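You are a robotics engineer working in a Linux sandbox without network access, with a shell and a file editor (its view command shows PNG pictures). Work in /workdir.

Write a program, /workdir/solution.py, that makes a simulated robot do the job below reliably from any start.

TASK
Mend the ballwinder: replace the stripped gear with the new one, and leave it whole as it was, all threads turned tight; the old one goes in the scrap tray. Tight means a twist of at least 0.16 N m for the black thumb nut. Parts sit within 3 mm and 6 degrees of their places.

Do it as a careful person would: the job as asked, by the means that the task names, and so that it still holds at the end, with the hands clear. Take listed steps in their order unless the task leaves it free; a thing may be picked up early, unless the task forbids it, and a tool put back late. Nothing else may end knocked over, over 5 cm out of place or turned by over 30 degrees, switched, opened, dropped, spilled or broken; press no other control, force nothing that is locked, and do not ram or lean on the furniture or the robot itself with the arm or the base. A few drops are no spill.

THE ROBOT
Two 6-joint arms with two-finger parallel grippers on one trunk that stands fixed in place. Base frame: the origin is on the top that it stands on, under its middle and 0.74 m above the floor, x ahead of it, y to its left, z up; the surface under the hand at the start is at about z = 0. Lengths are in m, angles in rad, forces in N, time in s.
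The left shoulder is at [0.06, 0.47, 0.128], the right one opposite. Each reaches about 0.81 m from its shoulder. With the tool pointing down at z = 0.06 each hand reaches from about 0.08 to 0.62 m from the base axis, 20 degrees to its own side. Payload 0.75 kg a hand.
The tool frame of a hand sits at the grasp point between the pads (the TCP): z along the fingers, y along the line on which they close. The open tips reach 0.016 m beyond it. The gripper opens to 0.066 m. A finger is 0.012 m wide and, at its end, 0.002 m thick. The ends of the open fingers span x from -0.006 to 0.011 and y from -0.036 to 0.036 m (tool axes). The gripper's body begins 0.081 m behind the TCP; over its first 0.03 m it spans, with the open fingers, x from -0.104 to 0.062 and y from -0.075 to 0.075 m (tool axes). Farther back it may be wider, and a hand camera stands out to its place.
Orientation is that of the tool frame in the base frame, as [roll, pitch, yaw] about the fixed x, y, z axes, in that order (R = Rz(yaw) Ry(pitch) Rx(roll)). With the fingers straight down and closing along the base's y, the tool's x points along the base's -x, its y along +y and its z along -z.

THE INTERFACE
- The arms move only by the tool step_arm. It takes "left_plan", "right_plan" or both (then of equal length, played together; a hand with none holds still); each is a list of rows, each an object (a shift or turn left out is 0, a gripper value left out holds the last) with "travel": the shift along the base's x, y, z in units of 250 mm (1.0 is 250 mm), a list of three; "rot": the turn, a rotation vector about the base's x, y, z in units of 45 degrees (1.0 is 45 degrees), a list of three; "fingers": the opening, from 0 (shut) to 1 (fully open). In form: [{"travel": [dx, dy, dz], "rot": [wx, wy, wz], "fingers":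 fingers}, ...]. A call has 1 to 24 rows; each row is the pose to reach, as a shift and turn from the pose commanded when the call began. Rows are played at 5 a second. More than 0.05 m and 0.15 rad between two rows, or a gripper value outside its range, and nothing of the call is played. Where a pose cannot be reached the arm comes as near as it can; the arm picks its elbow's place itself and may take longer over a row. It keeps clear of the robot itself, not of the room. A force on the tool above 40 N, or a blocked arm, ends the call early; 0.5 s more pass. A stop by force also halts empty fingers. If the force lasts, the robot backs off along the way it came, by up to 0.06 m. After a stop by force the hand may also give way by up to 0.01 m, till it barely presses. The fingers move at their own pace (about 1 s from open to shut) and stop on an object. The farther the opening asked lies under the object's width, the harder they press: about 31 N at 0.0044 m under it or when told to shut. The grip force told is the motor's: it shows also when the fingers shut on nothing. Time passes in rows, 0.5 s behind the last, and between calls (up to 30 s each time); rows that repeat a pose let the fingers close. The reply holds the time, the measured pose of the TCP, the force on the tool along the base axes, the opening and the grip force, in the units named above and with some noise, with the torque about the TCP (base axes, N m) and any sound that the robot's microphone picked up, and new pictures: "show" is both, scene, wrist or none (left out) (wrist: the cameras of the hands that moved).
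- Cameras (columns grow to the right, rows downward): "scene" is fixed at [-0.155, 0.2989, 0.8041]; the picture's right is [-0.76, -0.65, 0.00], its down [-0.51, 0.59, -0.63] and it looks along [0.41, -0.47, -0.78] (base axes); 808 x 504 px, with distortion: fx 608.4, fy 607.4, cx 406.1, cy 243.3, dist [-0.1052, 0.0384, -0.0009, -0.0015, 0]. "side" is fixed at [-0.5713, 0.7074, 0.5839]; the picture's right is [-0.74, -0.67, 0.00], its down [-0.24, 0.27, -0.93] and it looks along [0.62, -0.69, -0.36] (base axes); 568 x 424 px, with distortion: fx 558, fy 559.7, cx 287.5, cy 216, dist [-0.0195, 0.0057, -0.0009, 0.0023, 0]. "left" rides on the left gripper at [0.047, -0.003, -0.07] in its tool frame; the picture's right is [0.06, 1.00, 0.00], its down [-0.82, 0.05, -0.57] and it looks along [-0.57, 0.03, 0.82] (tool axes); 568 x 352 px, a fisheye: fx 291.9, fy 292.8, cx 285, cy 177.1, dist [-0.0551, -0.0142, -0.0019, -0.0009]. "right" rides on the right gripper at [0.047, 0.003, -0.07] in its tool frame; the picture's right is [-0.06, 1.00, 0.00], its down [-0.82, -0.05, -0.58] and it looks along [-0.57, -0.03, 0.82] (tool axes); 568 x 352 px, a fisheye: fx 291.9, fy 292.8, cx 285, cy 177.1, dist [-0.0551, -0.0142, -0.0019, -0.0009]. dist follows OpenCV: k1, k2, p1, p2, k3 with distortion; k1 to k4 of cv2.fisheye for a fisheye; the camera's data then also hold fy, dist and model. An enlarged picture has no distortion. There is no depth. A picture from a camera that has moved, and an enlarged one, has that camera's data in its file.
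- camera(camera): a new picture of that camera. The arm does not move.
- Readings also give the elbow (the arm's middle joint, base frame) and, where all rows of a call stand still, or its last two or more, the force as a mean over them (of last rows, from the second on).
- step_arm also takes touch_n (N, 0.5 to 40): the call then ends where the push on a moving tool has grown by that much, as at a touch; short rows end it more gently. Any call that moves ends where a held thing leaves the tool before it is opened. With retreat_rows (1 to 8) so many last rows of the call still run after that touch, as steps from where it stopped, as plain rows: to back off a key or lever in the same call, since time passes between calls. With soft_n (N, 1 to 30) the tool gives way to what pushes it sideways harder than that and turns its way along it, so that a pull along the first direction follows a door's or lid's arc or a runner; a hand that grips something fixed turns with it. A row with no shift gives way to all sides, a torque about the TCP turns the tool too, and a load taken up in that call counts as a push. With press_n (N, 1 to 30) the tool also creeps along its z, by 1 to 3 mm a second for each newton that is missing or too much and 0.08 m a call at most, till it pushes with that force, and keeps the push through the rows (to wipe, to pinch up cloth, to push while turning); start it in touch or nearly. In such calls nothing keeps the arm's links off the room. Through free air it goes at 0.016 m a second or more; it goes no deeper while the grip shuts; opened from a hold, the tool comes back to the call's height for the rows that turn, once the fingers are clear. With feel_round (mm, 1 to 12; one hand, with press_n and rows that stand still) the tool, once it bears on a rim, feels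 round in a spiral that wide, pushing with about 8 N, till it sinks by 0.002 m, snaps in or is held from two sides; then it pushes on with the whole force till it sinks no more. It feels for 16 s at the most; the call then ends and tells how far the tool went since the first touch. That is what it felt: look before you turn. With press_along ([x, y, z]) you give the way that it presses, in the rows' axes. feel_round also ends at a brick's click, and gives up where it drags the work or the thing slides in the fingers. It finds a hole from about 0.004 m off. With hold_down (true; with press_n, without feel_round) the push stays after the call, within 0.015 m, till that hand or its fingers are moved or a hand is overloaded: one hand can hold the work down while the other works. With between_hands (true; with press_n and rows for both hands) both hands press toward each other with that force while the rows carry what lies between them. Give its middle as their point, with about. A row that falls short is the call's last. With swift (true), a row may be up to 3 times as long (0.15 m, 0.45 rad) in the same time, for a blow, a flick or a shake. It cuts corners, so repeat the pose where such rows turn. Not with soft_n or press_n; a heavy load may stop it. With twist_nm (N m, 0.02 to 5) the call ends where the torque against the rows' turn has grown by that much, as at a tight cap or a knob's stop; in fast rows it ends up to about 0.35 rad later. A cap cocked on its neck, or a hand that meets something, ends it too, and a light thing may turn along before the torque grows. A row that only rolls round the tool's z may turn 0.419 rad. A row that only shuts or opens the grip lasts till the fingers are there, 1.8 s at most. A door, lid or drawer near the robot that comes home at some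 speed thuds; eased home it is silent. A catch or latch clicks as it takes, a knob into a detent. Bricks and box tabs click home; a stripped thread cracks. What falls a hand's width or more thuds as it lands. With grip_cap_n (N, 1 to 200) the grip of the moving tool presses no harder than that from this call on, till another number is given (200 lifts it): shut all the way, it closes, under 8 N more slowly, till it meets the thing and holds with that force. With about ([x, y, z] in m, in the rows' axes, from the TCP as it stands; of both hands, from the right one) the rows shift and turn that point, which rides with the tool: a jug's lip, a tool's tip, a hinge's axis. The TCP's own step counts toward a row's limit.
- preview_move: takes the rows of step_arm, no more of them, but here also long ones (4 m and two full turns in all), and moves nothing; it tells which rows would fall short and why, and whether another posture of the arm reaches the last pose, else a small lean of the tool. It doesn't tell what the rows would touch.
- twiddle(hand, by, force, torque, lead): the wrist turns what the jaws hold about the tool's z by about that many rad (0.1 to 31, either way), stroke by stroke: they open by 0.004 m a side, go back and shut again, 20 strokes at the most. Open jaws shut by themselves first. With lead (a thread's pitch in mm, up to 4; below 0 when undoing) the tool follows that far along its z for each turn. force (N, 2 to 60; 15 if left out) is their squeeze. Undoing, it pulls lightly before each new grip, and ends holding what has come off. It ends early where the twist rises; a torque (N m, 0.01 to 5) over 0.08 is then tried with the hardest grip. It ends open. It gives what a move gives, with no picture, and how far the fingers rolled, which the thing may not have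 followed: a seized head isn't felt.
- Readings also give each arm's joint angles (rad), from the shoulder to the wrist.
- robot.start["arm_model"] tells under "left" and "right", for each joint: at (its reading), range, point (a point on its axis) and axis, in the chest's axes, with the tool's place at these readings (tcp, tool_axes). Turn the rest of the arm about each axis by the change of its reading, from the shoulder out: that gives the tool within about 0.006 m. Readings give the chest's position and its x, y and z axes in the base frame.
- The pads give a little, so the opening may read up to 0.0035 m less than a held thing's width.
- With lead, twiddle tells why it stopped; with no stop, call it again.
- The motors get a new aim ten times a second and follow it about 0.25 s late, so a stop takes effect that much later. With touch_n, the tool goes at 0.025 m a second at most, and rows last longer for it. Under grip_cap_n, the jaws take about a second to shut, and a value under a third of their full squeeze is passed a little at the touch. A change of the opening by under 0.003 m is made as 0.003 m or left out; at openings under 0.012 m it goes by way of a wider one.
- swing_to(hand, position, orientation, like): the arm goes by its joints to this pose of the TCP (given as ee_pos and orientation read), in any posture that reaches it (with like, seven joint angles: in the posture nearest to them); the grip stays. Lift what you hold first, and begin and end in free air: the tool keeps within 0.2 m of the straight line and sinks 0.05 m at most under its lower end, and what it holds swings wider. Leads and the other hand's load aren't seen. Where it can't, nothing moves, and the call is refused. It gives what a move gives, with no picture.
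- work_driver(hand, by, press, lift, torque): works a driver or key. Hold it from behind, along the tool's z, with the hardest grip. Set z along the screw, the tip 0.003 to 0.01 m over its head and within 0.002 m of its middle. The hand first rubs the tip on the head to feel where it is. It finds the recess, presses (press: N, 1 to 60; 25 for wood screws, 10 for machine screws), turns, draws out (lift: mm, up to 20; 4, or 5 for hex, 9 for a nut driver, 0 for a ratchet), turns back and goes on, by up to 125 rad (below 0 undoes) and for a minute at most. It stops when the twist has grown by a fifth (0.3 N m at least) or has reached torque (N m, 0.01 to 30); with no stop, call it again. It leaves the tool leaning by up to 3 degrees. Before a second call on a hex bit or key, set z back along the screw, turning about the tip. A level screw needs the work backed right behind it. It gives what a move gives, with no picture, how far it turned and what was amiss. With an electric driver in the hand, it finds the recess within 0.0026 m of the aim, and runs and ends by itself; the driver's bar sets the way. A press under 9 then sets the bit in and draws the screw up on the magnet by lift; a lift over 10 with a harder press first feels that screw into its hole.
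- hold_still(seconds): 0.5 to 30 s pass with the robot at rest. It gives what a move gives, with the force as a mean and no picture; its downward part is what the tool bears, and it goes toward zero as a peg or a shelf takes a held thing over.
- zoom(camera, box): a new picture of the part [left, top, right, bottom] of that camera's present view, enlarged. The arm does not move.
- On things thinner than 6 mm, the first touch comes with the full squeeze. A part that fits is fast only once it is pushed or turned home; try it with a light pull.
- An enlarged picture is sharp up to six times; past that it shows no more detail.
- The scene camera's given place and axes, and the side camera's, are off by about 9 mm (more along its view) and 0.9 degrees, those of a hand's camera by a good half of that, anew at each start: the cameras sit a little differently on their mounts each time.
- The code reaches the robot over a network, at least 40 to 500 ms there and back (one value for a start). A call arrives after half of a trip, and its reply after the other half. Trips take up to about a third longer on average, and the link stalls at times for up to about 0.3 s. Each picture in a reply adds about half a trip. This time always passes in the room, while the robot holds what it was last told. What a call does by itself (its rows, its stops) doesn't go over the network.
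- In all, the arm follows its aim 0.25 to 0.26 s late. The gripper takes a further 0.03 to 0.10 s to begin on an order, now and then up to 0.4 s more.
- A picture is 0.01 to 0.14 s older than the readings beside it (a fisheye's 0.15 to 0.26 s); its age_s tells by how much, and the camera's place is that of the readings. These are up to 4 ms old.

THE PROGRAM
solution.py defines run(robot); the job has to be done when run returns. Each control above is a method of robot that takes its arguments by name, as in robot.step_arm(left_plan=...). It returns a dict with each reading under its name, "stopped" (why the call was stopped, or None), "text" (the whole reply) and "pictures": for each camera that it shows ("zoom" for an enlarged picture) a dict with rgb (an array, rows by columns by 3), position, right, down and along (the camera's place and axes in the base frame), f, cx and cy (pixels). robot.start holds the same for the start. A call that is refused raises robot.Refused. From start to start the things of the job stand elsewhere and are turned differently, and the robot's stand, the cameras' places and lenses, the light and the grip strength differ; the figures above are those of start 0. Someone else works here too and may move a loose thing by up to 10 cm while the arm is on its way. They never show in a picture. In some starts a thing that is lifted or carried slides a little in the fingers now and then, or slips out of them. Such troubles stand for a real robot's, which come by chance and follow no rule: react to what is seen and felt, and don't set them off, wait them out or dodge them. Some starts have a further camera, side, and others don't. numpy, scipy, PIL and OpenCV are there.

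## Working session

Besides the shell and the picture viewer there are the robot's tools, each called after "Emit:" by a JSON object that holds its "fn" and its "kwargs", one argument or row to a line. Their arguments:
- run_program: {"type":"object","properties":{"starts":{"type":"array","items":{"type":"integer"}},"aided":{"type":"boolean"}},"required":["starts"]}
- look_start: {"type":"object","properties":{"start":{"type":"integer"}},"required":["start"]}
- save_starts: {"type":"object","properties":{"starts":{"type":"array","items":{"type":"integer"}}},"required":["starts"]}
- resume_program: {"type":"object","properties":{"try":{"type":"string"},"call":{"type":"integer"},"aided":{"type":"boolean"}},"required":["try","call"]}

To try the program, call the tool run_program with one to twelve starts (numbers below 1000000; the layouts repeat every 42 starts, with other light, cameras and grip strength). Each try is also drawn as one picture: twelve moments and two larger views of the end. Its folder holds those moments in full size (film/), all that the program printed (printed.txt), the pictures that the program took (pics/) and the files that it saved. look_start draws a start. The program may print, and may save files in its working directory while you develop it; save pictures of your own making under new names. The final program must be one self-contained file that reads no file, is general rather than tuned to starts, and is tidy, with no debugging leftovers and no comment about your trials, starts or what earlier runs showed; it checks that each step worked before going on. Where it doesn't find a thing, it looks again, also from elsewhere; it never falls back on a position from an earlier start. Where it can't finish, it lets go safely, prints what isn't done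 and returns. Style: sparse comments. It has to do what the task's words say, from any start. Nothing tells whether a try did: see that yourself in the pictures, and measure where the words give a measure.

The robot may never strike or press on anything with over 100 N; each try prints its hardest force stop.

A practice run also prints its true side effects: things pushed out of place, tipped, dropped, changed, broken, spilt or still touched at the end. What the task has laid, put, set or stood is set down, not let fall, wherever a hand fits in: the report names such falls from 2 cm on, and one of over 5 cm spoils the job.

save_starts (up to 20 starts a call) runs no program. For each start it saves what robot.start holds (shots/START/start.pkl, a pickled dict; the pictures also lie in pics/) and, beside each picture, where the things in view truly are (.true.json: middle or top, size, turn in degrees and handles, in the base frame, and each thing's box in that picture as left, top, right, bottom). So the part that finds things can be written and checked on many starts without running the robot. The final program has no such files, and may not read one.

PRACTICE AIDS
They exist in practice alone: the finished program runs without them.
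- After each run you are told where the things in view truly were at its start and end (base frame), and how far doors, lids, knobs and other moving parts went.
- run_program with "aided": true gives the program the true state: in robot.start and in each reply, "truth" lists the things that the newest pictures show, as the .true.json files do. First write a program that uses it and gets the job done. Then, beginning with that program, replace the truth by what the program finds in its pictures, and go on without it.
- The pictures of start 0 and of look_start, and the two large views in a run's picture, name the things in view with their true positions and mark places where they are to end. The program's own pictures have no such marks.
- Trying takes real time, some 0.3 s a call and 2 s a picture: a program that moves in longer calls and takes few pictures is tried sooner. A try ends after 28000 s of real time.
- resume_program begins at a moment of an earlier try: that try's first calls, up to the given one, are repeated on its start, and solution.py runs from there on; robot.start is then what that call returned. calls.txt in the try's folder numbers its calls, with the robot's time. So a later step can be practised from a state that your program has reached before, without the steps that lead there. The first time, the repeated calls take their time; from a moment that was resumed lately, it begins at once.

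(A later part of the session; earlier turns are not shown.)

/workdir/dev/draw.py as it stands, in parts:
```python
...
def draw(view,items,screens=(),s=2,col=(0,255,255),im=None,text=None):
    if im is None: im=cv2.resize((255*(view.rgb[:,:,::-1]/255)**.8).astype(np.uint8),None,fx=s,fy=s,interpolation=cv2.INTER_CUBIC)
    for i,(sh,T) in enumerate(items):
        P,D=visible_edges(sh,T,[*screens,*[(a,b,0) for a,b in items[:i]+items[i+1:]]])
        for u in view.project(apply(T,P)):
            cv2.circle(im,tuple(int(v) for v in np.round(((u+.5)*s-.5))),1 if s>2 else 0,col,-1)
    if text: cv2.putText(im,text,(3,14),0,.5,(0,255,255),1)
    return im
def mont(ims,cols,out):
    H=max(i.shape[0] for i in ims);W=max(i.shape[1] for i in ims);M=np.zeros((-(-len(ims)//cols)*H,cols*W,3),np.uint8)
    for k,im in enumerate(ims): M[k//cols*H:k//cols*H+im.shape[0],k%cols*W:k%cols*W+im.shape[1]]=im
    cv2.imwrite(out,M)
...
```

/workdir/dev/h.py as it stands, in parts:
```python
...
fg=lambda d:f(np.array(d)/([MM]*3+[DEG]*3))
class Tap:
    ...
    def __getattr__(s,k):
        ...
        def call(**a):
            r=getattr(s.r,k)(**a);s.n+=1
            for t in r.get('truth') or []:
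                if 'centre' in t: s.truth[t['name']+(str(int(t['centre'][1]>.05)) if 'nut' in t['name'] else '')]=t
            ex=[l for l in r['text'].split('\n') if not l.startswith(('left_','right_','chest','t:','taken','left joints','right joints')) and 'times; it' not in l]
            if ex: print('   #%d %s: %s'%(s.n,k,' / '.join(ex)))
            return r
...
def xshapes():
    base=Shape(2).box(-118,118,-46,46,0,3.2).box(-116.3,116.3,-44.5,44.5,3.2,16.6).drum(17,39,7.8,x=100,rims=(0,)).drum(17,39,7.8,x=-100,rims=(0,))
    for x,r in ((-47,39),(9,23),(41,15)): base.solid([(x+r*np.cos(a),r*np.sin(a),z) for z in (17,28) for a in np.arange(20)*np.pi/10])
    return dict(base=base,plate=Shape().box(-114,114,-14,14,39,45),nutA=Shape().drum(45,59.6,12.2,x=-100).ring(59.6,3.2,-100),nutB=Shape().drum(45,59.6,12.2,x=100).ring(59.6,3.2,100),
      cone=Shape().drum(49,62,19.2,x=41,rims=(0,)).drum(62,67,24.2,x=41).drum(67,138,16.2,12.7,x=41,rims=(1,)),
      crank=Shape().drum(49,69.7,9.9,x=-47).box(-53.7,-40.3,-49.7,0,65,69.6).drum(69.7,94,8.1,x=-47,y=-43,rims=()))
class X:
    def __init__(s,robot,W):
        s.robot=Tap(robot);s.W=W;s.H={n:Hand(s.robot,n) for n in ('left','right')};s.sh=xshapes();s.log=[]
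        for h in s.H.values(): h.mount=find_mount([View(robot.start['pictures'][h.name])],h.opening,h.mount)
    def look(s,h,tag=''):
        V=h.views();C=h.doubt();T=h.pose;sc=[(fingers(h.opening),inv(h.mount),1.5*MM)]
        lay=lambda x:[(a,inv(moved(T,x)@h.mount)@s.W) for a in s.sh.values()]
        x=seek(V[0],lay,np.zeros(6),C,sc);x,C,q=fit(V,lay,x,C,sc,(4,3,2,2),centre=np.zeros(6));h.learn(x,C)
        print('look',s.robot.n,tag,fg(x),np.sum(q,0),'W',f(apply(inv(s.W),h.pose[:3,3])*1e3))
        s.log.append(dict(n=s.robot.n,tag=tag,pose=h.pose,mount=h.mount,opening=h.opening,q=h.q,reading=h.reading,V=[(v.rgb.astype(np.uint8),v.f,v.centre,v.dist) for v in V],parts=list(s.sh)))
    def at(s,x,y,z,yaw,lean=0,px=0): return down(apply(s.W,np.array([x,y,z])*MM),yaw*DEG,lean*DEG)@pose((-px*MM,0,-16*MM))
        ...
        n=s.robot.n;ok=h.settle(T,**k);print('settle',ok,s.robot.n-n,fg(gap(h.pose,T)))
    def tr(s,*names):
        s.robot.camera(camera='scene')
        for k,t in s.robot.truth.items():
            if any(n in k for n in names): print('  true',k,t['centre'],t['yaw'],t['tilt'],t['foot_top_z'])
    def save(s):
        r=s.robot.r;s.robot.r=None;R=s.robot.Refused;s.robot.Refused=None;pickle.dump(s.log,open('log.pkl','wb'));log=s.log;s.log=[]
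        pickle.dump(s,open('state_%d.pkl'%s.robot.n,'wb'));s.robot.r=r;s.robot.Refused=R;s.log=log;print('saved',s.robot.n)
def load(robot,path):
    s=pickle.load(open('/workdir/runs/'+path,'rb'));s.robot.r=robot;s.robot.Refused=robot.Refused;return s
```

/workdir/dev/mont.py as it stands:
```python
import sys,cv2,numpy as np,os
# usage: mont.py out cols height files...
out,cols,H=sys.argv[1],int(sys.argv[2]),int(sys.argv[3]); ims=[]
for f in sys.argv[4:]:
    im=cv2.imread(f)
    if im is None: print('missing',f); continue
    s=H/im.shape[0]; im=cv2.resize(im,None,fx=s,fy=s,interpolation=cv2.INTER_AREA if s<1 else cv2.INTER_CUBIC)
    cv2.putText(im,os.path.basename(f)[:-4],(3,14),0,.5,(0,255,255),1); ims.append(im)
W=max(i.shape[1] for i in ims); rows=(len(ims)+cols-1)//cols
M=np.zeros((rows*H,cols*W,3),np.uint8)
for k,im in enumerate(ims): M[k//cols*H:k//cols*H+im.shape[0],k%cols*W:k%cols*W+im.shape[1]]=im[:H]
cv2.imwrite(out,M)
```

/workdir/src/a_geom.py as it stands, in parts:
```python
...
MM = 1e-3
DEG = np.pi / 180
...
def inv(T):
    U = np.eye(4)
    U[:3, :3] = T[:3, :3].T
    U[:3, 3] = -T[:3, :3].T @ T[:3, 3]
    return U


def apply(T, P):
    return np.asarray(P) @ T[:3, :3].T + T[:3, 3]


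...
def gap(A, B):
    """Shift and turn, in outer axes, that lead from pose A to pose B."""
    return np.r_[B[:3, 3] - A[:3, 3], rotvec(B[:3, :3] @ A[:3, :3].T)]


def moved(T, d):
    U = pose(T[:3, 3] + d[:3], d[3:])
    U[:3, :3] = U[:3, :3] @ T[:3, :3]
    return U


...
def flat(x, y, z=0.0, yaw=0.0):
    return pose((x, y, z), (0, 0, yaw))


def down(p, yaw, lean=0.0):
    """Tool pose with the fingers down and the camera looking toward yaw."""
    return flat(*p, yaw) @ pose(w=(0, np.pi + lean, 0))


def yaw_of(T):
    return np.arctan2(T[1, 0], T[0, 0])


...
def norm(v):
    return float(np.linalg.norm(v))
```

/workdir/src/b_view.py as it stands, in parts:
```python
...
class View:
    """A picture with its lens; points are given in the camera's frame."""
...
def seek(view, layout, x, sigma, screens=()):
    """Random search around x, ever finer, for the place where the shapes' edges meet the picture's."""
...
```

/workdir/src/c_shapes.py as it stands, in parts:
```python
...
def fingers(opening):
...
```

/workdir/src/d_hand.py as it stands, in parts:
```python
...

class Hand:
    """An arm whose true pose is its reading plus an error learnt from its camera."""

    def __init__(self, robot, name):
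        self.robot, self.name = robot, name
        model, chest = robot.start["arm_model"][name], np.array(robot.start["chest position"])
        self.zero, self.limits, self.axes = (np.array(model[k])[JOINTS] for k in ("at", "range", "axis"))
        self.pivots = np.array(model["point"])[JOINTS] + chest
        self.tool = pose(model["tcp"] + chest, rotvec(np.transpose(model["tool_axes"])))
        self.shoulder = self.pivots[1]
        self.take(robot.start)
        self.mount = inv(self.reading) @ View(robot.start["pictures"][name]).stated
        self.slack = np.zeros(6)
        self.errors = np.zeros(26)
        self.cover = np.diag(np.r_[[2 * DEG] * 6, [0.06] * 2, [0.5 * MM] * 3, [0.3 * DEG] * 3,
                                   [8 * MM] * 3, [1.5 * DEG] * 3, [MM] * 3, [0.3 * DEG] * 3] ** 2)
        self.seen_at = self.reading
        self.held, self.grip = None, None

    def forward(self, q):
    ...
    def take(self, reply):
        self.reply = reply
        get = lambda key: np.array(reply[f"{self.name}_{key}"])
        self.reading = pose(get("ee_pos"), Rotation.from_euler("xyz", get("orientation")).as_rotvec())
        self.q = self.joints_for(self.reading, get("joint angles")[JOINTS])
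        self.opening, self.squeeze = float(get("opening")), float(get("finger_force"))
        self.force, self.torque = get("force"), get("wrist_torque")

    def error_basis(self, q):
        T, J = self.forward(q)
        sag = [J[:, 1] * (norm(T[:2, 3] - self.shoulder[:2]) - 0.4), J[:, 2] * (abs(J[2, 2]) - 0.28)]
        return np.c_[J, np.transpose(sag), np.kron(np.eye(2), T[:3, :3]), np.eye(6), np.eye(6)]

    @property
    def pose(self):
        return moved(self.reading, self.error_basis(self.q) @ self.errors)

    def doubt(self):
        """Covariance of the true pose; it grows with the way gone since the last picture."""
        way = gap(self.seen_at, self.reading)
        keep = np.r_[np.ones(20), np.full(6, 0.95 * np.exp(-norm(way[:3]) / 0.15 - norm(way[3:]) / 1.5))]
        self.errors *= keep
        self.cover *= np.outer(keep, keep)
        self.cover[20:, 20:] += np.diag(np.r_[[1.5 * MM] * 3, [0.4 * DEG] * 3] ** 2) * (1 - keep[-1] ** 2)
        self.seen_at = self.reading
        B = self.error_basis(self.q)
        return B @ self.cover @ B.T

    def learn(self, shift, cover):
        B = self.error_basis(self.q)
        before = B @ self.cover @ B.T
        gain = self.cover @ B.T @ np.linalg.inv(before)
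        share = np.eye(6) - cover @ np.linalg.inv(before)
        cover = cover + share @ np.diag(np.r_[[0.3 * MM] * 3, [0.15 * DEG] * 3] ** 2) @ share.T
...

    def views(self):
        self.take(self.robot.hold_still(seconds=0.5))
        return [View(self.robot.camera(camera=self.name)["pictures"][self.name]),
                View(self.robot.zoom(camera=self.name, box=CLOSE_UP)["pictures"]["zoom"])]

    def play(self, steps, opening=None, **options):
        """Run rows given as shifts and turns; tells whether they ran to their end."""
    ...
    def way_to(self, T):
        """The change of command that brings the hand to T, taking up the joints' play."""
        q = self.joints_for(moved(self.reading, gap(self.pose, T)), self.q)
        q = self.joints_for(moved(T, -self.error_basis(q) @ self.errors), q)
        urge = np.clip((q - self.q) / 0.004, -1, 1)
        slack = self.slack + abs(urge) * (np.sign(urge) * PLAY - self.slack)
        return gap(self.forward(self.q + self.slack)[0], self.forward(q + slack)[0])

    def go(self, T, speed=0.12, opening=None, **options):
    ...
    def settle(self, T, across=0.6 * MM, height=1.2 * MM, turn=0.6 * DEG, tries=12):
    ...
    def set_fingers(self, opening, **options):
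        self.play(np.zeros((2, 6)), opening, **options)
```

View /workdir/runs/008_start0/film.png

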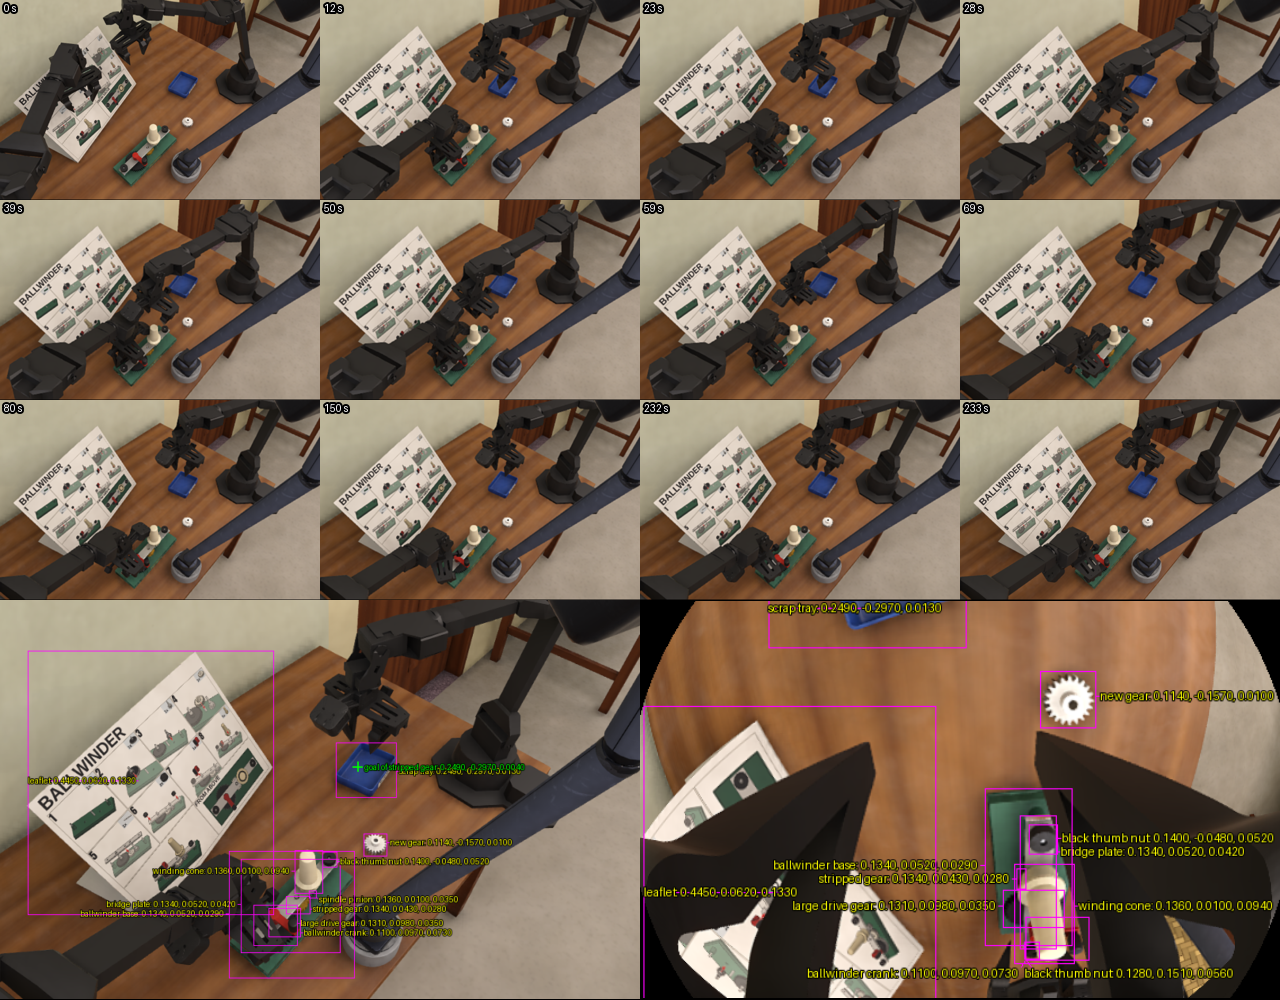

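```bash
cd /workdir && python3 - <<'E'
import sys; sys.path.insert(0,'dev')
from h import *
for n in (54,97):
    s=pickle.load(open(f'runs/008_start0/state_{n}.pkl','rb'))
    for h in s.H.values(): print(n,h.name,h.reply['text'],[k for k in h.reply])
E
sed -n '20,30p;85,97p' runs/008_start0/calls.txt; python3 - <<'E'
import pickle
st=pickle.load(open('/workdir/shots/0/start.pkl','rb'));print(st['arm_model']['left'])
E
```

```text
54 left t: 22.8
left_ee_pos: [0.1648, 0.1427, 0.0354]
left_orientation: [-3.049, -0.375, 1.64]
left_force: [-1.0, -0.2, 0.9]
left_wrist_torque: [0.16, 0.02, -0.04]
left_opening: 0.0
left_finger_force: 0.1
left_joint angles: [1.258, 0.382, 0.0, 1.765, 0.003, 1.381, -0.227]
left_elbow: [0.1109, 0.3111, 0.3841]
right_ee_pos: [0.1694, -0.12, 0.2215]
right_orientation: [3.121, -0.004, -1.569]
right_force: [0.1, 0.4, 0.9]
right_wrist_torque: [-0.13, 0.04, 0.0]
right_opening: 0.066
right_finger_force: 0.1
right_joint angles: [1.257, 0.031, 0.0, 1.555, 0.019, 1.566, -0.318]
right_elbow: [0.0809, -0.405, 0.426]
left joints allow a turn about the tool's z of: [2.793, -3.142]
chest position: [-0.0001, -0.0, 0.1278]
chest axes: [[1.0, 0.0, 0.0], [0.0, 1.0, 0.0], [0.0, 0.0, 1.0]]
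stops so far: 1, the hardest at 40 N
stopped in row 1 (left hand): the force on the tool passed its limit at 40 N (the readings are from after the stop); the commanded pose is now the measured one ['stopped', 'text', 't', 'left_ee_pos', 'left_orientation', 'left_force', 'left_wrist_torque', 'left_opening', 'left_finger_force', 'left_joint angles', 'left_elbow', 'right_ee_pos', 'right_orientation', 'right_force', 'right_wrist_torque', 'right_opening', 'right_finger_force', 'right_joint angles', 'right_elbow', "left joints allow a turn about the tool's z of", 'chest position', 'chest axes', 'stops so far', 'stopped in row 1 (left hand)', 'truth', 'pictures']
54 right t: 48.3
left_ee_pos: [0.1639, 0.1425, 0.0353]
left_orientation: [-3.047, -0.375, 1.639]
left_force: [1.7, -0.8, 0.9]
left_mean force: [0.74, -0.82, 0.57]
left_wrist_torque: [0.13, 0.0, 0.0]
left_opening: 0.0
left_finger_force: 0.1
left_joint angles: [1.262, 0.382, 0.0, 1.765, 0.003, 1.381, -0.227]
left_elbow: [0.1109, 0.3111, 0.3841]
right_ee_pos: [0.1376, -0.0091, 0.1714]
right_orientation: [3.103, 0.019, -1.579]
right_force: [-1.0, -6.7, -2.1]
right_mean force: [-1.33, -6.17, -1.72]
right_wrist_torque: [0.06, 0.05, 0.0]
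right_opening: 0.0
right_finger_force: 23.1
right_joint angles: [1.386, 0.374, 0.0, 1.244, 0.042, 1.511, -0.18]
right_elbow: [0.09, -0.3079, 0.3851]
right joints allow a turn about the tool's z of: [3.142, 0.0]
chest position: [-0.0001, -0.0, 0.1278]
chest axes: [[1.0, 0.0, 0.0], [0.0, 1.0, 0.0], [0.0, 0.0, 1.0]]
stops so far: 1, the hardest at 40 N ['stopped', 'text', 't', 'left_ee_pos', 'left_orientation', 'left_force', 'left_mean force', 'left_wrist_torque', 'left_opening', 'left_finger_force', 'left_joint angles', 'left_elbow', 'right_ee_pos', 'right_orientation', 'right_force', 'right_mean force', 'right_wrist_torque', 'right_opening', 'right_finger_force', 'right_joint angles', 'right_elbow', "right joints allow a turn about the tool's z of", 'chest position', 'chest axes', 'stops so far', 'truth', 'pictures']
97 left t: 233.1
left_ee_pos: [0.1208, 0.1474, 0.0677]
left_orientation: [3.053, -0.04, -1.613]
left_force: [0.2, -1.6, 0.3]
left_mean force: [0.24, -1.84, 0.47]
left_wrist_torque: [0.13, 0.05, -0.03]
left_opening: 0.0658
left_finger_force: 0.0
left_joint angles: [1.325, 0.037, 0.0, 2.093, 0.115, 1.002, 2.789]
left_elbow: [0.077, 0.401, 0.4261]
right_ee_pos: [0.1906, -0.1945, 0.2028]
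right_orientation: [3.134, 0.045, -1.595]
right_force: [0.6, 1.1, -0.4]
right_mean force: [0.72, 0.75, 0.38]
right_wrist_torque: [-0.04, 0.07, 0.01]
right_opening: 0.0444
right_finger_force: 0.0
right_joint angles: [1.112, -0.199, 0.0, 1.876, 0.024, 1.428, -0.438]
right_elbow: [0.0599, -0.4709, 0.4338]
chest position: [-0.0001, -0.0, 0.1278]
chest axes: [[1.0, 0.0, 0.0], [0.0, 1.0, 0.0], [0.0, 0.0, 1.0]]
stops so far: 1, the hardest at 40 N ['stopped', 'text', 't', 'left_ee_pos', 'left_orientation', 'left_force', 'left_mean force', 'left_wrist_torque', 'left_opening', 'left_finger_force', 'left_joint angles', 'left_elbow', 'right_ee_pos', 'right_orientation', 'right_force', 'right_mean force', 'right_wrist_torque', 'right_opening', 'right_finger_force', 'right_joint angles', 'right_elbow', 'chest position', 'chest axes', 'stops so far', 'truth', 'pictures']
97 right t: 64.1
left_ee_pos: [0.1632, 0.1448, 0.0363]
left_orientation: [-3.046, -0.386, 1.637]
left_force: [1.3, -1.9, -2.8]
left_wrist_torque: [-0.16, -0.03, 0.05]
left_opening: 0.0
left_finger_force: 0.0
left_joint angles: [1.262, 0.382, 0.0, 1.765, 0.003, 1.391, -0.225]
left_elbow: [0.1109, 0.3111, 0.3841]
right_ee_pos: [0.1907, -0.1944, 0.2029]
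right_orientation: [3.135, 0.045, -1.592]
right_force: [2.3, 5.8, 0.6]
right_wrist_torque: [0.12, -0.04, 0.0]
right_opening: 0.0444
right_finger_force: 0.0
right_joint angles: [1.112, -0.199, 0.0, 1.876, 0.024, 1.428, -0.443]
right_elbow: [0.0599, -0.4709, 0.4338]
right joints allow a turn about the tool's z of: [3.491, -2.618]
chest position: [-0.0001, -0.0, 0.1278]
chest axes: [[1.0, 0.0, 0.0], [0.0, 1.0, 0.0], [0.0, 0.0, 1.0]]
stops so far: 1, the hardest at 40 N ['stopped', 'text', 't', 'left_ee_pos', 'left_orientation', 'left_force', 'left_wrist_torque', 'left_opening', 'left_finger_force', 'left_joint angles', 'left_elbow', 'right_ee_pos', 'right_orientation', 'right_force', 'right_wrist_torque', 'right_opening', 'right_finger_force', 'right_joint angles', 'right_elbow', "right joints allow a turn about the tool's z of", 'chest position', 'chest axes', 'stops so far', 'truth', 'pictures']
20 20.8 s step_arm
21 21.5 s step_arm
22 22.8 s step_arm
23 24.8 s step_arm
24 25.9 s hold_still
25 25.9 s camera
26 26.0 s zoom
27 27.1 s step_arm
28 27.9 s step_arm
29 28.7 s step_arm
30 29.4 s step_arm
85 80.0 s step_arm
86 80.8 s step_arm
87 81.6 s step_arm
88 149.5 s twiddle
89 149.6 s camera
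90 150.7 s hold_still
91 150.8 s camera
92 150.9 s zoom
93 232.0 s twiddle
94 232.0 s camera
95 233.1 s hold_still
96 233.2 s camera
97 233.3 s zoom
{'at': [0.90897, 0.29112, 0.00017, 1.23028, 0.00087, 1.63799, 0.90321], 'range': [[-3.05433, 3.05433], [-1.81514, 1.22173], [0.0, 0.0], [0.03491, 3.10669], [-3.05433, 3.05433], [-1.8326, 2.19911], [-3.05433, 3.05433]], 'point': [[0.06, 0.47, -0.048], [0.06, 0.47, 0.0], [0.06, 0.47, 0.0], [0.148, 0.3571, 0.2703], [0.2707, 0.1995, 0.2802], [0.3321, 0.1207, 0.2851], [0.3309, 0.1221, 0.1804]], 'axis': [[0.0, 0.0, -1.0], [0.7889, 0.6145, 0.0], [0.0, 0.0, 0.0], [0.7889, 0.6145, 0.0], [-0.6138, 0.788, -0.0493], [0.7889, 0.6145, -0.0008], [0.0117, -0.0137, 0.9998]], 'slides': [False, False, False, False, False, False, False], 'tcp': [0.3298, 0.1234, 0.0854], 'tool_axes': [[-0.9999, 0.005, 0.011], [0.0052, 0.9999, 0.0136], [-0.0109, 0.0137, -0.9998]]}
```

```bash
cd /workdir && cat > dev/ov.py <<'E'
import sys; sys.path.insert(0,'/workdir/dev')
from h import *
def mk(t):
    rgb,f,c,d=t
    return View(dict(rgb=rgb,f=f[0],fy=f[1],cx=c[0],cy=c[1],dist=d,model='fisheye' if d is not None and len(d)==4 else None,position=(0,0,0),right=(1,0,0),down=(0,1,0),along=(0,0,1)))
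if __name__=='__main__':
    log=pickle.load(open(f'/workdir/runs/{sys.argv[1]}/log.pkl','rb'));W=flat(.14,.05,0,-np.pi/2);sh=xshapes();ims=[]
    for l in log:
        if str(l['n']) in sys.argv[2:]:
            ims.append(draw(mk(l['V'][0]),[(sh[k],inv(l['pose']@l['mount'])@W) for k in l['parts']],[(fingers(l['opening']),inv(l['mount']),.0015)],s=1.5,text=str(l['n'])))
    mont(ims,2,'/workdir/dev/a.png')
E
python3 dev/ov.py 008_start0 69 81 92 97
```

```text
(no output)
```

View /workdir/dev/a.png

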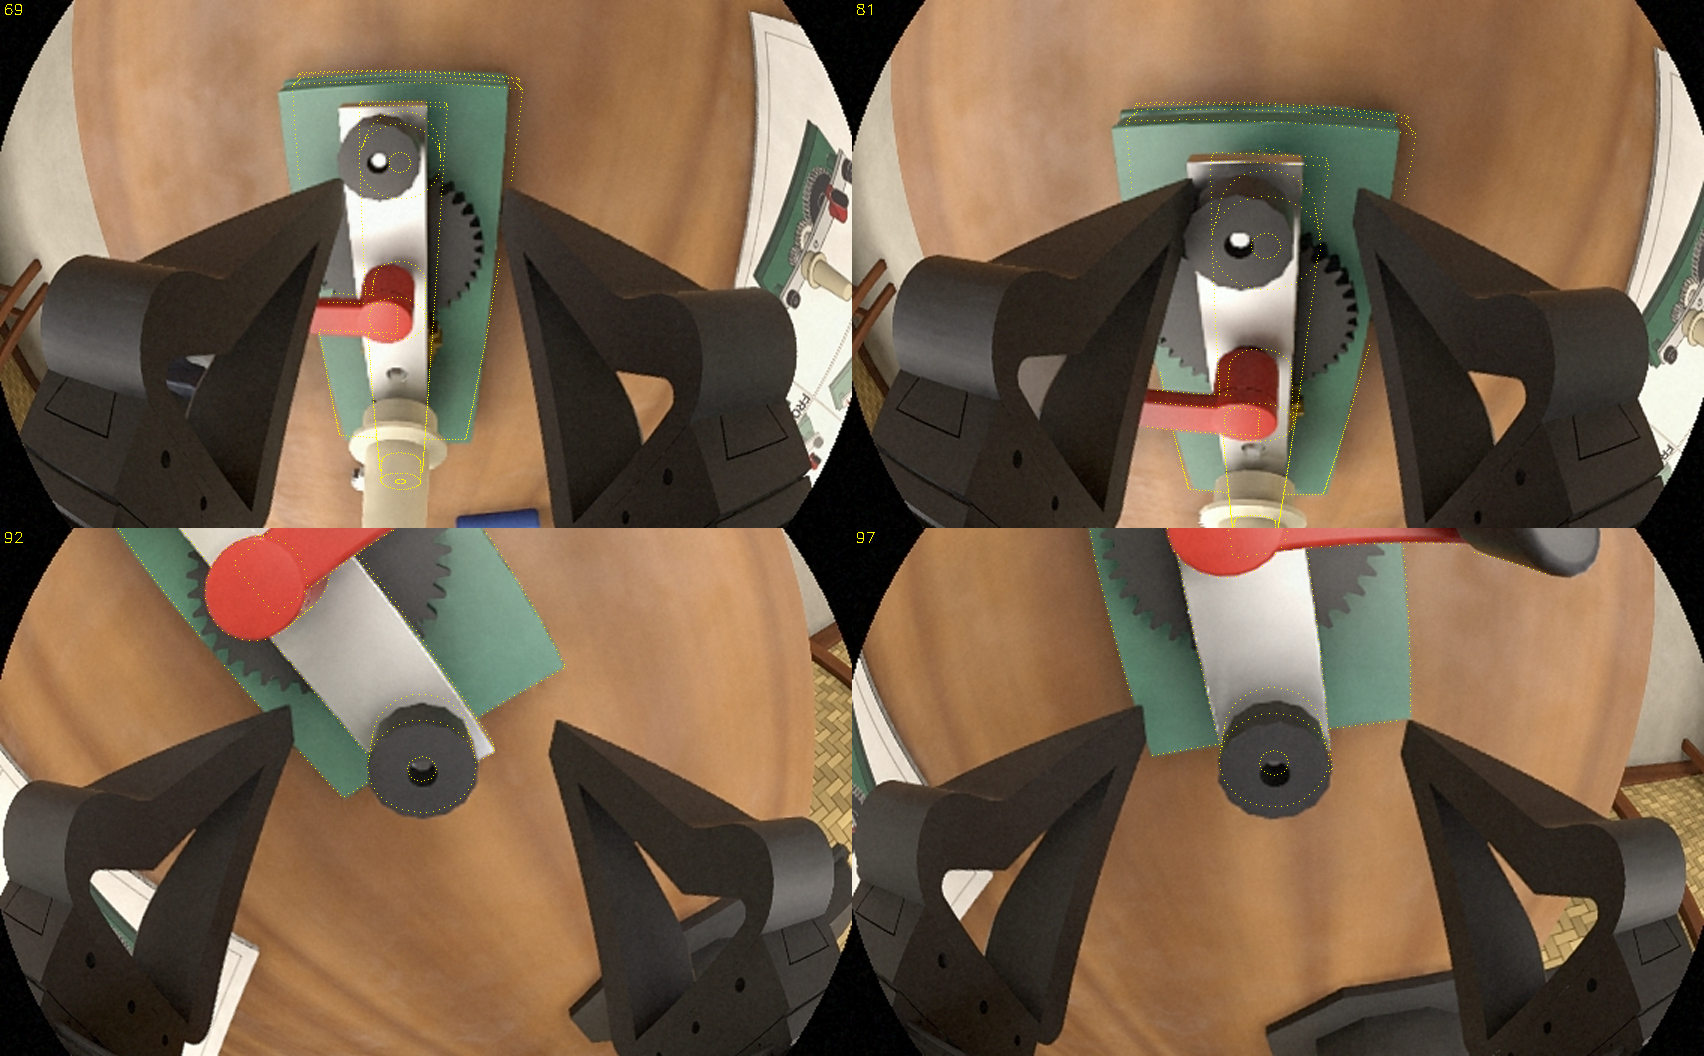

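```bash
cd /workdir && python3 - <<'E'
import re
p='src/a_geom.py';s=open(p).read()
s=s.replace('np.pi + lean','np.pi - lean').replace('''"""Tool pose with the fingers down and the camera looking toward yaw."""''','''"""Tool pose with the fingers down, leaning toward yaw, where the camera looks too."""''')
open(p,'w').write(s)
p='src/d_hand.py';s=open(p).read()
a=s.index('class Hand:')
s=s[:a]+'''class Belief:
    """A Kalman filter over the arms' errors and the winder's place."""

    def __init__(self):
        self.mean, self.cover = np.zeros(0), np.zeros((0, 0))

    def add(self, sigma):
        block = slice(len(self.mean), len(self.mean) + len(sigma))
        self.mean = np.pad(self.mean, (0, len(sigma)))
        self.cover = np.pad(self.cover, (0, len(sigma)))
        self.loosen(block, sigma)
        return block

    def loosen(self, block, sigma, keep=1.0):
        self.mean[block] *= keep
        self.cover[block] *= keep
        self.cover[:, block] *= keep
        self.cover[block, block] += np.diag(np.square(sigma))

    def learn(self, B, shift, cover):
        before = B @ self.cover @ B.T
        gain = self.cover @ B.T @ np.linalg.inv(before)
        share = (np.eye(len(B)) - cover @ np.linalg.inv(before))[:, :6] * sigmas(0.3, 0.15)
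        self.mean += gain @ shift
        self.cover -= gain @ (before - cover - share @ share.T) @ gain.T


'''+s[a:]
s=s.replace('def __init__(self, robot, name):\n        self.robot, self.name = robot, name','def __init__(self, robot, name, belief):\n        self.robot, self.name, self.belief = robot, name, belief')
a=s.index('        self.errors = np.zeros(26)');b=s.index('        self.seen_at = self.reading')
s=s[:a]+'''        self.steady = belief.add(np.r_[[2 * DEG] * 6, [0.06] * 2, sigmas(0.5, 0.3), sigmas(6, 1.5)])
        self.passing = belief.add(sigmas(1, 0.3))
'''+s[b:]
a=s.index('        return np.c_[J, np.transpose(sag)');b=s.index('    def views(self)')
s=s[:a]+'''        B = np.zeros((6, len(self.belief.mean)))
        B[:, self.steady] = np.c_[J, np.transpose(sag), np.kron(np.eye(2), T[:3, :3]), np.eye(6)]
        B[:, self.passing] = np.eye(6)
        return B

    @property
    def pose(self):
        return moved(self.reading, self.error_basis(self.q) @ self.belief.mean)

    def forget(self):
        """The passing part of the error fades with the way gone since the last picture."""
        way = gap(self.seen_at, self.reading)
        keep = 0.95 * np.exp(-norm(way[:3]) / 0.15 - norm(way[3:]) / 1.5)
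        self.belief.loosen(self.passing, sigmas(1.5, 0.4) * np.sqrt(1 - keep ** 2), keep)
        self.seen_at = self.reading

'''+s[b:]
s=s.replace('@ self.errors','@ self.belief.mean')
open(p,'w').write(s)
open('src/a_geom.py','a').write('''

def sigmas(mm, degrees):
    return np.r_[np.broadcast_to(mm, 3) * MM, np.broadcast_to(degrees, 3) * DEG]
''')
p='dev/h.py';s=open(p).read()
s=s.replace("'right joints'))","'right joints','stops so far'))")
s=s.replace("s.W=W;s.H={n:Hand(s.robot,n)","s.B=Belief();s.wb=s.B.add([.002,.002,.01]);s.B.mean[s.wb]=*W[:2,3],yaw_of(W);s.H={n:Hand(s.robot,n,s.B)")
a=s.index("    def look(");b=s.index("        s.log.append")
s=s[:a]+'''    @property
    def W(s): x,y,a=s.B.mean[s.wb];return flat(x,y,0,a)
    def look(s,h,tag='',extra=()):
        V=h.views();h.forget();T=h.pose;W=s.W;sc=[(fingers(h.opening),inv(h.mount),1.5*MM)]
        if h.held is not None: sc.append((h.held,inv(h.mount)@h.grip,2*MM))
        B=np.r_[h.error_basis(h.q),np.eye(len(s.B.mean))[s.wb]]
        lay=lambda x:[(a,inv(moved(T,x[:6])@h.mount)@moved(W,np.r_[x[6:8],0,0,0,x[8]])) for a in s.sh.values()]
        for k in (.5,8):
            s.B.loosen(s.wb,[k*MM,k*MM,k*.4*DEG]);C=B@s.B.cover@B.T
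            x=seek(V[0],lay,np.zeros(9),C,sc);x,C,q=fit(V,lay,x,C,sc,(4,3,2,2),centre=np.zeros(9));m=np.sum(q,0)
            if m[0]>.5*m[1]: s.B.learn(B,x,C);break
        print('look',s.robot.n,tag,fg(x[:6]),f(x[6:]/[MM,MM,DEG]),m,'W',f(apply(inv(s.W),h.pose[:3,3])*1e3))
'''+s[b:]
s=s.replace("tag=tag,pose=h.pose,","tag=tag,W=s.W,grip=h.grip,pose=h.pose,")
s=s.replace("            if ex: print","            if ex and k!='preview_move': print")
s=s.replace("    def tr(s","""    def grab(s,h,name): h.set_fingers(0);h.held=s.sh.pop(name,None);h.grip=inv(h.pose)@s.W;s.st(h,'shut')
    def prev(s,h,Ts):
        rows=[{"travel": (d[:3] / 0.25).tolist(), "rot": (d[3:] / (45 * DEG)).tolist()} for d in [h.way_to(T) for T in Ts]]
        return s.robot.preview_move(**{h.name+'_plan':rows})['text']
    def tr(s""")
open(p,'w').write(s)
s=open('dev/ov.py').read().replace("@W) for","@l['W']) for");open('dev/ov.py','w').write(s)
E
cat > solution.py <<'E'
import sys; sys.path.insert(0,'/workdir/dev')
from h import *
def run(robot):
    s=X(robot,flat(.14,.05,0,-np.pi/2));L,R=s.H['left'],s.H['right'];D=[]
    def step(h,d,tag):
        q0=h.q.copy();w0=h.forward(q0)[1].T@np.r_[h.force,h.torque];h.play([d]*2);h.take(s.robot.hold_still(seconds=.5));J=h.forward(h.q)[1]
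        D.append((tag,np.linalg.solve(J,d),h.q-q0,J.T@np.r_[h.force,h.torque]-w0));s.st(h,tag)
    L.go(down((.17,.22,.22),-np.pi/2));R.go(down((.17,-.12,.22),np.pi/2));s.look(R);s.look(L)
    R.go(s.at(41,0,155,0,px=3),opening=.045);s.look(R);s.settle(R,s.at(41,0,110,0,px=3));s.look(R);s.settle(R,s.at(41,0,110,0,px=3))
    s.grab(R,'cone');s.robot.zoom(camera='side',box=[170,110,340,280])
    L.go(s.at(-110,0,100,-90,35,px=9),opening=0);s.look(L)
    for lean in (25,35,45):
        print(lean,s.prev(L,[s.at(x,0,70,-90,lean,px=9) for x in range(-110,0,10)])[:700])
    L.go(s.at(-100,0,85,-90,45,px=9));s.settle(L,s.at(-47,0,76,-90,45,px=9),across=.002,height=.002,turn=.03,tries=4);s.st(L,'above')
    s.robot.zoom(camera='side',box=[90,110,320,340]);s.save()
    for i in range(6):
        step(L,np.r_[0,0,-.005,0,0,0],'push')
        if L.force[2]>18: break
    for d in ([0,0,.008],[0,0,-.016],[0,0,.008],[.01,0,0],[-.02,0,0],[.01,0,0],[0,.01,0],[0,-.02,0],[0,.01,0]): step(R,np.r_[d,0,0,0],'wig')
    pickle.dump(D,open('D.pkl','wb'));s.tr('cone','base','crank')
E
```

```text
(no output)
```

Emit:
{"fn": "run_program", "kwargs": {
  "starts": [0],
  "aided": true
}}

```text
start 0: the program ran to its end; ended at 70 s after 75 calls; force stops 1, the hardest at 48 N; side effects: wool crank is still touched; wool cone is still touched; picture: runs/009_start0/film.png
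truly, at the start (base frame, m): large drive gear middle [0.14, 0.097, 0.035], turned -90.0 degrees; spindle pinion middle [0.14, 0.009, 0.035], turned -90.0 degrees; new gear middle [0.114, -0.157, 0.01], turned -24.0 degrees; bridge plate middle [0.14, 0.05, 0.042], turned -90.0 degrees; black thumb nut middle [0.14, 0.15, 0.052], turned -90.0 degrees; black thumb nut middle [0.14, -0.05, 0.052], turned -90.0 degrees; ballwinder crank middle [0.119, 0.097, 0.073], turned -90.0 degrees; winding cone middle [0.14, 0.009, 0.094], turned -90.0 degrees; stripped gear middle [0.14, 0.041, 0.028], turned -90.0 degrees; scrap tray top [0.249, -0.297, 0.004], turned -79.0 degrees; leaflet middle [0.445, 0.062, 0.133], turned -74.0 degrees; ballwinder base middle [0.14, 0.05, 0.029], turned -90.0 degrees; scrap tray middle [0.249, -0.297, 0.013], turned -79.0 degrees
truly, at the end (base frame, m): large drive gear middle [0.141, 0.094, 0.035], turned -90.0 degrees; spindle pinion middle [0.14, 0.007, 0.036], turned -90.0 degrees; new gear middle [0.114, -0.157, 0.01], turned -24.0 degrees; bridge plate middle [0.141, 0.048, 0.042], turned -90.0 degrees; black thumb nut middle [0.141, 0.148, 0.052], turned -90.0 degrees; black thumb nut middle [0.14, -0.052, 0.052], turned -89.0 degrees; ballwinder crank middle [0.12, 0.094, 0.073], turned -90.0 degrees; winding cone middle [0.14, 0.007, 0.095], turned -90.0 degrees; stripped gear middle [0.14, 0.039, 0.028], turned -90.0 degrees; scrap tray top [0.249, -0.297, 0.004], turned -79.0 degrees; ballwinder base middle [0.141, 0.048, 0.029], turned -90.0 degrees; leaflet middle [0.445, 0.062, 0.133], turned -74.0 degrees; scrap tray middle [0.249, -0.297, 0.013], turned -79.0 degrees
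ettle False 12 [0.3 0.2 1.6 0.1 0.1 -0.0]
look 27  [-0.6 0.0 -0.4 0.0 -0.0 0.0] [0.1 -0.0 -0.0] [1574 2140] W [41.2 2.1 124.0]
settle True 4 [-0.4 -0.1 -1.0 0.1 0.1 -0.1]
shut #32 tip [39.8 3.8 112.0] ax [-0.0 0.2] hd 0 F [-0.4 3.6 1.5] Tz -0.02 op 26.0 sq 31
look 37  [-0.7 3.0 -6.0 -0.3 0.3 -0.3] [-0.3 0.1 0.1] [ 982 1218] W [-117.8 0.6 117.2]
25 left hand would fall short: row 11 (row 11: the arm would meet the other arm; short by 0.005 m and 0.0 rad; no clear posture reaches the last pose from here; it does with the tool turned by [-0.035, 0.227, -0.122] rad about the base axes)
35 every row is in reach
45 every row is in reach
   #43 step_arm: stopped in row 1 (left hand): the force on the tool passed its limit at 48 N (the readings are from after the stop); the commanded pose is now the measured one
settle False 2 [-1.0 -3.8 2.5 -0.0 -0.2 -0.3]
above #43 tip [-44.4 1.0 79.9] ax [0.1 -40.5] hd -90 F [-0.9 -0.5 -0.7] Tz 0.18 op 0.0 sq 0
saved 44
push #46 tip [-42.3 1.5 79.7] ax [0.0 -41.0] hd -90 F [0.1 -1.1 1.9] Tz 0.03 op 0.0 sq 0
push #48 tip [-40.0 1.5 79.1] ax [0.1 -41.6] hd -90 F [1.8 -1.0 6.3] Tz -0.16 op 0.0 sq 0
push #50 tip [-37.1 2.4 79.3] ax [0.2 -42.2] hd -90 F [0.6 -1.7 9.5] Tz -0.05 op 0.0 sq 0
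push #52 tip [-34.5 3.7 79.4] ax [0.5 -42.8] hd -90 F [-1.6 -0.8 13.3] Tz 0.09 op 0.0 sq 0
push #54 tip [-31.8 3.4 79.5] ax [0.3 -43.4] hd -90 F [-1.4 -1.3 17.7] Tz 0.18 op 0.0 sq 0
push #56 tip [-29.1 3.4 79.8] ax [0.2 -43.9] hd -90 F [-2.2 0.5 21.1] Tz 0.17 op 0.0 sq 0
wig #58 tip [41.5 4.5 112.9] ax [-0.2 -0.3] hd 0 F [-1.0 -3.9 -8.5] Tz 0.01 op 26.0 sq 31
wig #60 tip [41.7 4.6 112.1] ax [-0.2 0.3] hd 0 F [0.5 0.1 12.2] Tz 0.05 op 26.0 sq 31
wig #62 tip [42.0 4.5 112.2] ax [-0.2 0.2] hd 0 F [0.0 -3.0 0.0] Tz -0.03 op 26.0 sq 31
wig #64 tip [42.2 5.9 112.7] ax [-0.5 0.2] hd 1 F [-3.8 -8.1 -1.2] Tz 0.00 op 26.0 sq 31
wig #66 tip [41.4 3.8 111.9] ax [-0.0 -0.0] hd -0 F [2.6 5.4 2.8] Tz 0.02 op 26.0 sq 31
wig #68 tip [41.6 4.1 112.0] ax [-0.2 0.1] hd 0 F [-0.4 -3.7 -0.1] Tz 0.01 op 26.0 sq 32
wig #70 tip [39.2 4.9 112.2] ax [-0.3 -1.1] hd 0 F [-3.9 -17.3 -0.5] Tz 0.03 op 26.0 sq 31
wig #72 tip [45.1 3.7 112.2] ax [-0.2 1.1] hd 0 F [2.5 12.7 2.4] Tz -0.02 op 26.0 sq 31
wig #74 tip [43.3 4.1 113.0] ax [-0.3 0.1] hd 0 F [-1.1 -9.9 -0.2] Tz -0.03 op 26.0 sq 31
  true ballwinder crank [0.12, 0.094, 0.073] -90.0 0 [0.049, 0.097]
  true winding cone [0.14, 0.007, 0.095] -90.0 0 [0.05, 0.14]
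  true ballwinder base [0.141, 0.048, 0.029] -90.0 0 [0.0, 0.057]
```

```bash
cd /workdir/runs/009_start0 && head -8 printed.txt; ls pics; python3 /workdir/dev/mont.py /workdir/dev/a.png 3 640 $(ls pics/*zoom.png | tail -3); sed -n '38,45p' calls.txt; python3 - <<'E'
import pickle,numpy as np
np.set_printoptions(precision=2,suppress=True,linewidth=200)
D=pickle.load(open('D.pkl','rb'))
for tag in ('push','wig'):
    e=np.array([d[1]-d[2] for d in D if d[0]==tag]);t=np.array([d[3] for d in D if d[0]==tag])
    print(tag,-(e*t).sum(0)/(e*e).sum(0));print(np.c_[e*1e3,t])
E
```

```text
look 5  [8.2 -3.8 3.8 -2.4 -2.2 0.5] [-0.1 -0.1 -0.1] [2497 3358] W [173.8 38.8 225.9]
look 8  [7.8 3.1 2.6 4.0 -4.3 -3.9] [-0.2 0.1 0.2] [2625 3340] W [-172.0 39.0 227.5]
look 12  [-1.3 0.3 -1.7 0.3 0.0 -0.1] [0.0 0.1 -0.0] [1948 2506] W [40.5 -0.8 163.9]
settle False 12 [0.3 0.2 1.6 0.1 0.1 -0.0]
look 27  [-0.6 0.0 -0.4 0.0 -0.0 0.0] [0.1 -0.0 -0.0] [1574 2140] W [41.2 2.1 124.0]
settle True 4 [-0.4 -0.1 -1.0 0.1 0.1 -0.1]
shut #32 tip [39.8 3.8 112.0] ax [-0.0 0.2] hd 0 F [-0.4 3.6 1.5] Tz -0.02 op 26.0 sq 31
look 37  [-0.7 3.0 -6.0 -0.3 0.3 -0.3] [-0.3 0.1 0.1] [ 982 1218] W [-117.8 0.6 117.2]
000_left.json
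000_left.png
000_right.json
000_right.png
000_scene.json
000_scene.png
000_side.json
000_side.png
005_right.json
005_right.png
006_zoom.json
006_zoom.png
008_left.json
008_left.png
009_zoom.json
009_zoom.png
013_right.json
013_right.png
014_zoom.json
014_zoom.png
030_right.json
030_right.png
031_zoom.json
031_zoom.png
038_zoom.json
038_zoom.png
041_left.json
041_left.png
042_zoom.json
042_zoom.png
050_zoom.json
050_zoom.png
087_scene.json
087_scene.png
38 34.9 s preview_move
39 35.0 s preview_move
40 35.1 s preview_move
41 36.1 s step_arm
42 38.0 s step_arm
43 39.1 s step_arm
44 39.2 s zoom
45 40.2 s step_arm
push [-136.98  211.82  196.33    5.86    2.31   -1.96]
[[  1.31   7.3    5.65  12.06  -1.62 -12.67  -0.16  -0.95  -1.2    0.01  -0.03  -0.09]
 [ -0.95   5.95   2.24 -23.39   1.84  19.07  -0.44  -1.67  -1.76   0.13   0.08  -0.03]
 [  0.81   6.     6.6   -1.71   0.11   3.48   0.39  -1.29  -1.29   0.13   0.39   0.01]
 [ -0.23   6.2    6.01  -5.63   4.31   2.62   0.59  -1.42  -0.83   0.06   0.55   0.01]
 [ -0.4    6.42   4.58  -9.58  -3.65  10.72  -0.12  -1.65  -1.68   0.2    0.41   0.05]
 [  0.41   6.78   6.69   8.14  -2.58 -10.62   0.15  -1.32  -0.58   0.02   0.47  -0.03]]
wig [ 55.18  48.26 250.98  97.13  86.38  -0.25]
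[[  2.28  -4.48 -16.52  -0.83  12.69   2.33  -0.26   4.19   4.15  -0.22   0.85  -0.06]
 [  0.93  16.07  24.98  -1.23 -32.22   0.17  -0.37  -8.83  -6.02  -0.     0.31   0.02]
 [ -0.15  -4.05 -20.04  -0.06  23.04   2.01  -0.08   4.99   3.5   -0.09  -0.26   0.04]
 [-15.15   5.74  -7.77  -4.88   1.5   -5.34   1.45   0.73   1.9    0.65   1.3   -0.02]
 [ 32.74 -16.07  23.71   7.46 -10.87  12.31  -2.01  -1.66  -4.43  -0.84  -2.61  -0.01]
 [-18.71   7.97 -12.7   -2.13   6.85  -9.17   0.74   1.14   2.91   0.21   1.63  -0.  ]
 [  4.03  10.75 -17.05   0.56 -15.15   5.15   0.66   0.71   3.96   0.22   3.3    0.01]
 [ -5.97 -18.24  27.54  -3.18  28.98  -5.84  -0.83  -2.24  -9.15  -0.08  -6.95   0.01]
 [  3.42  16.41 -23.61   0.82 -10.17   5.51  -0.01   1.62   6.8   -0.18   4.94   0.03]]
```

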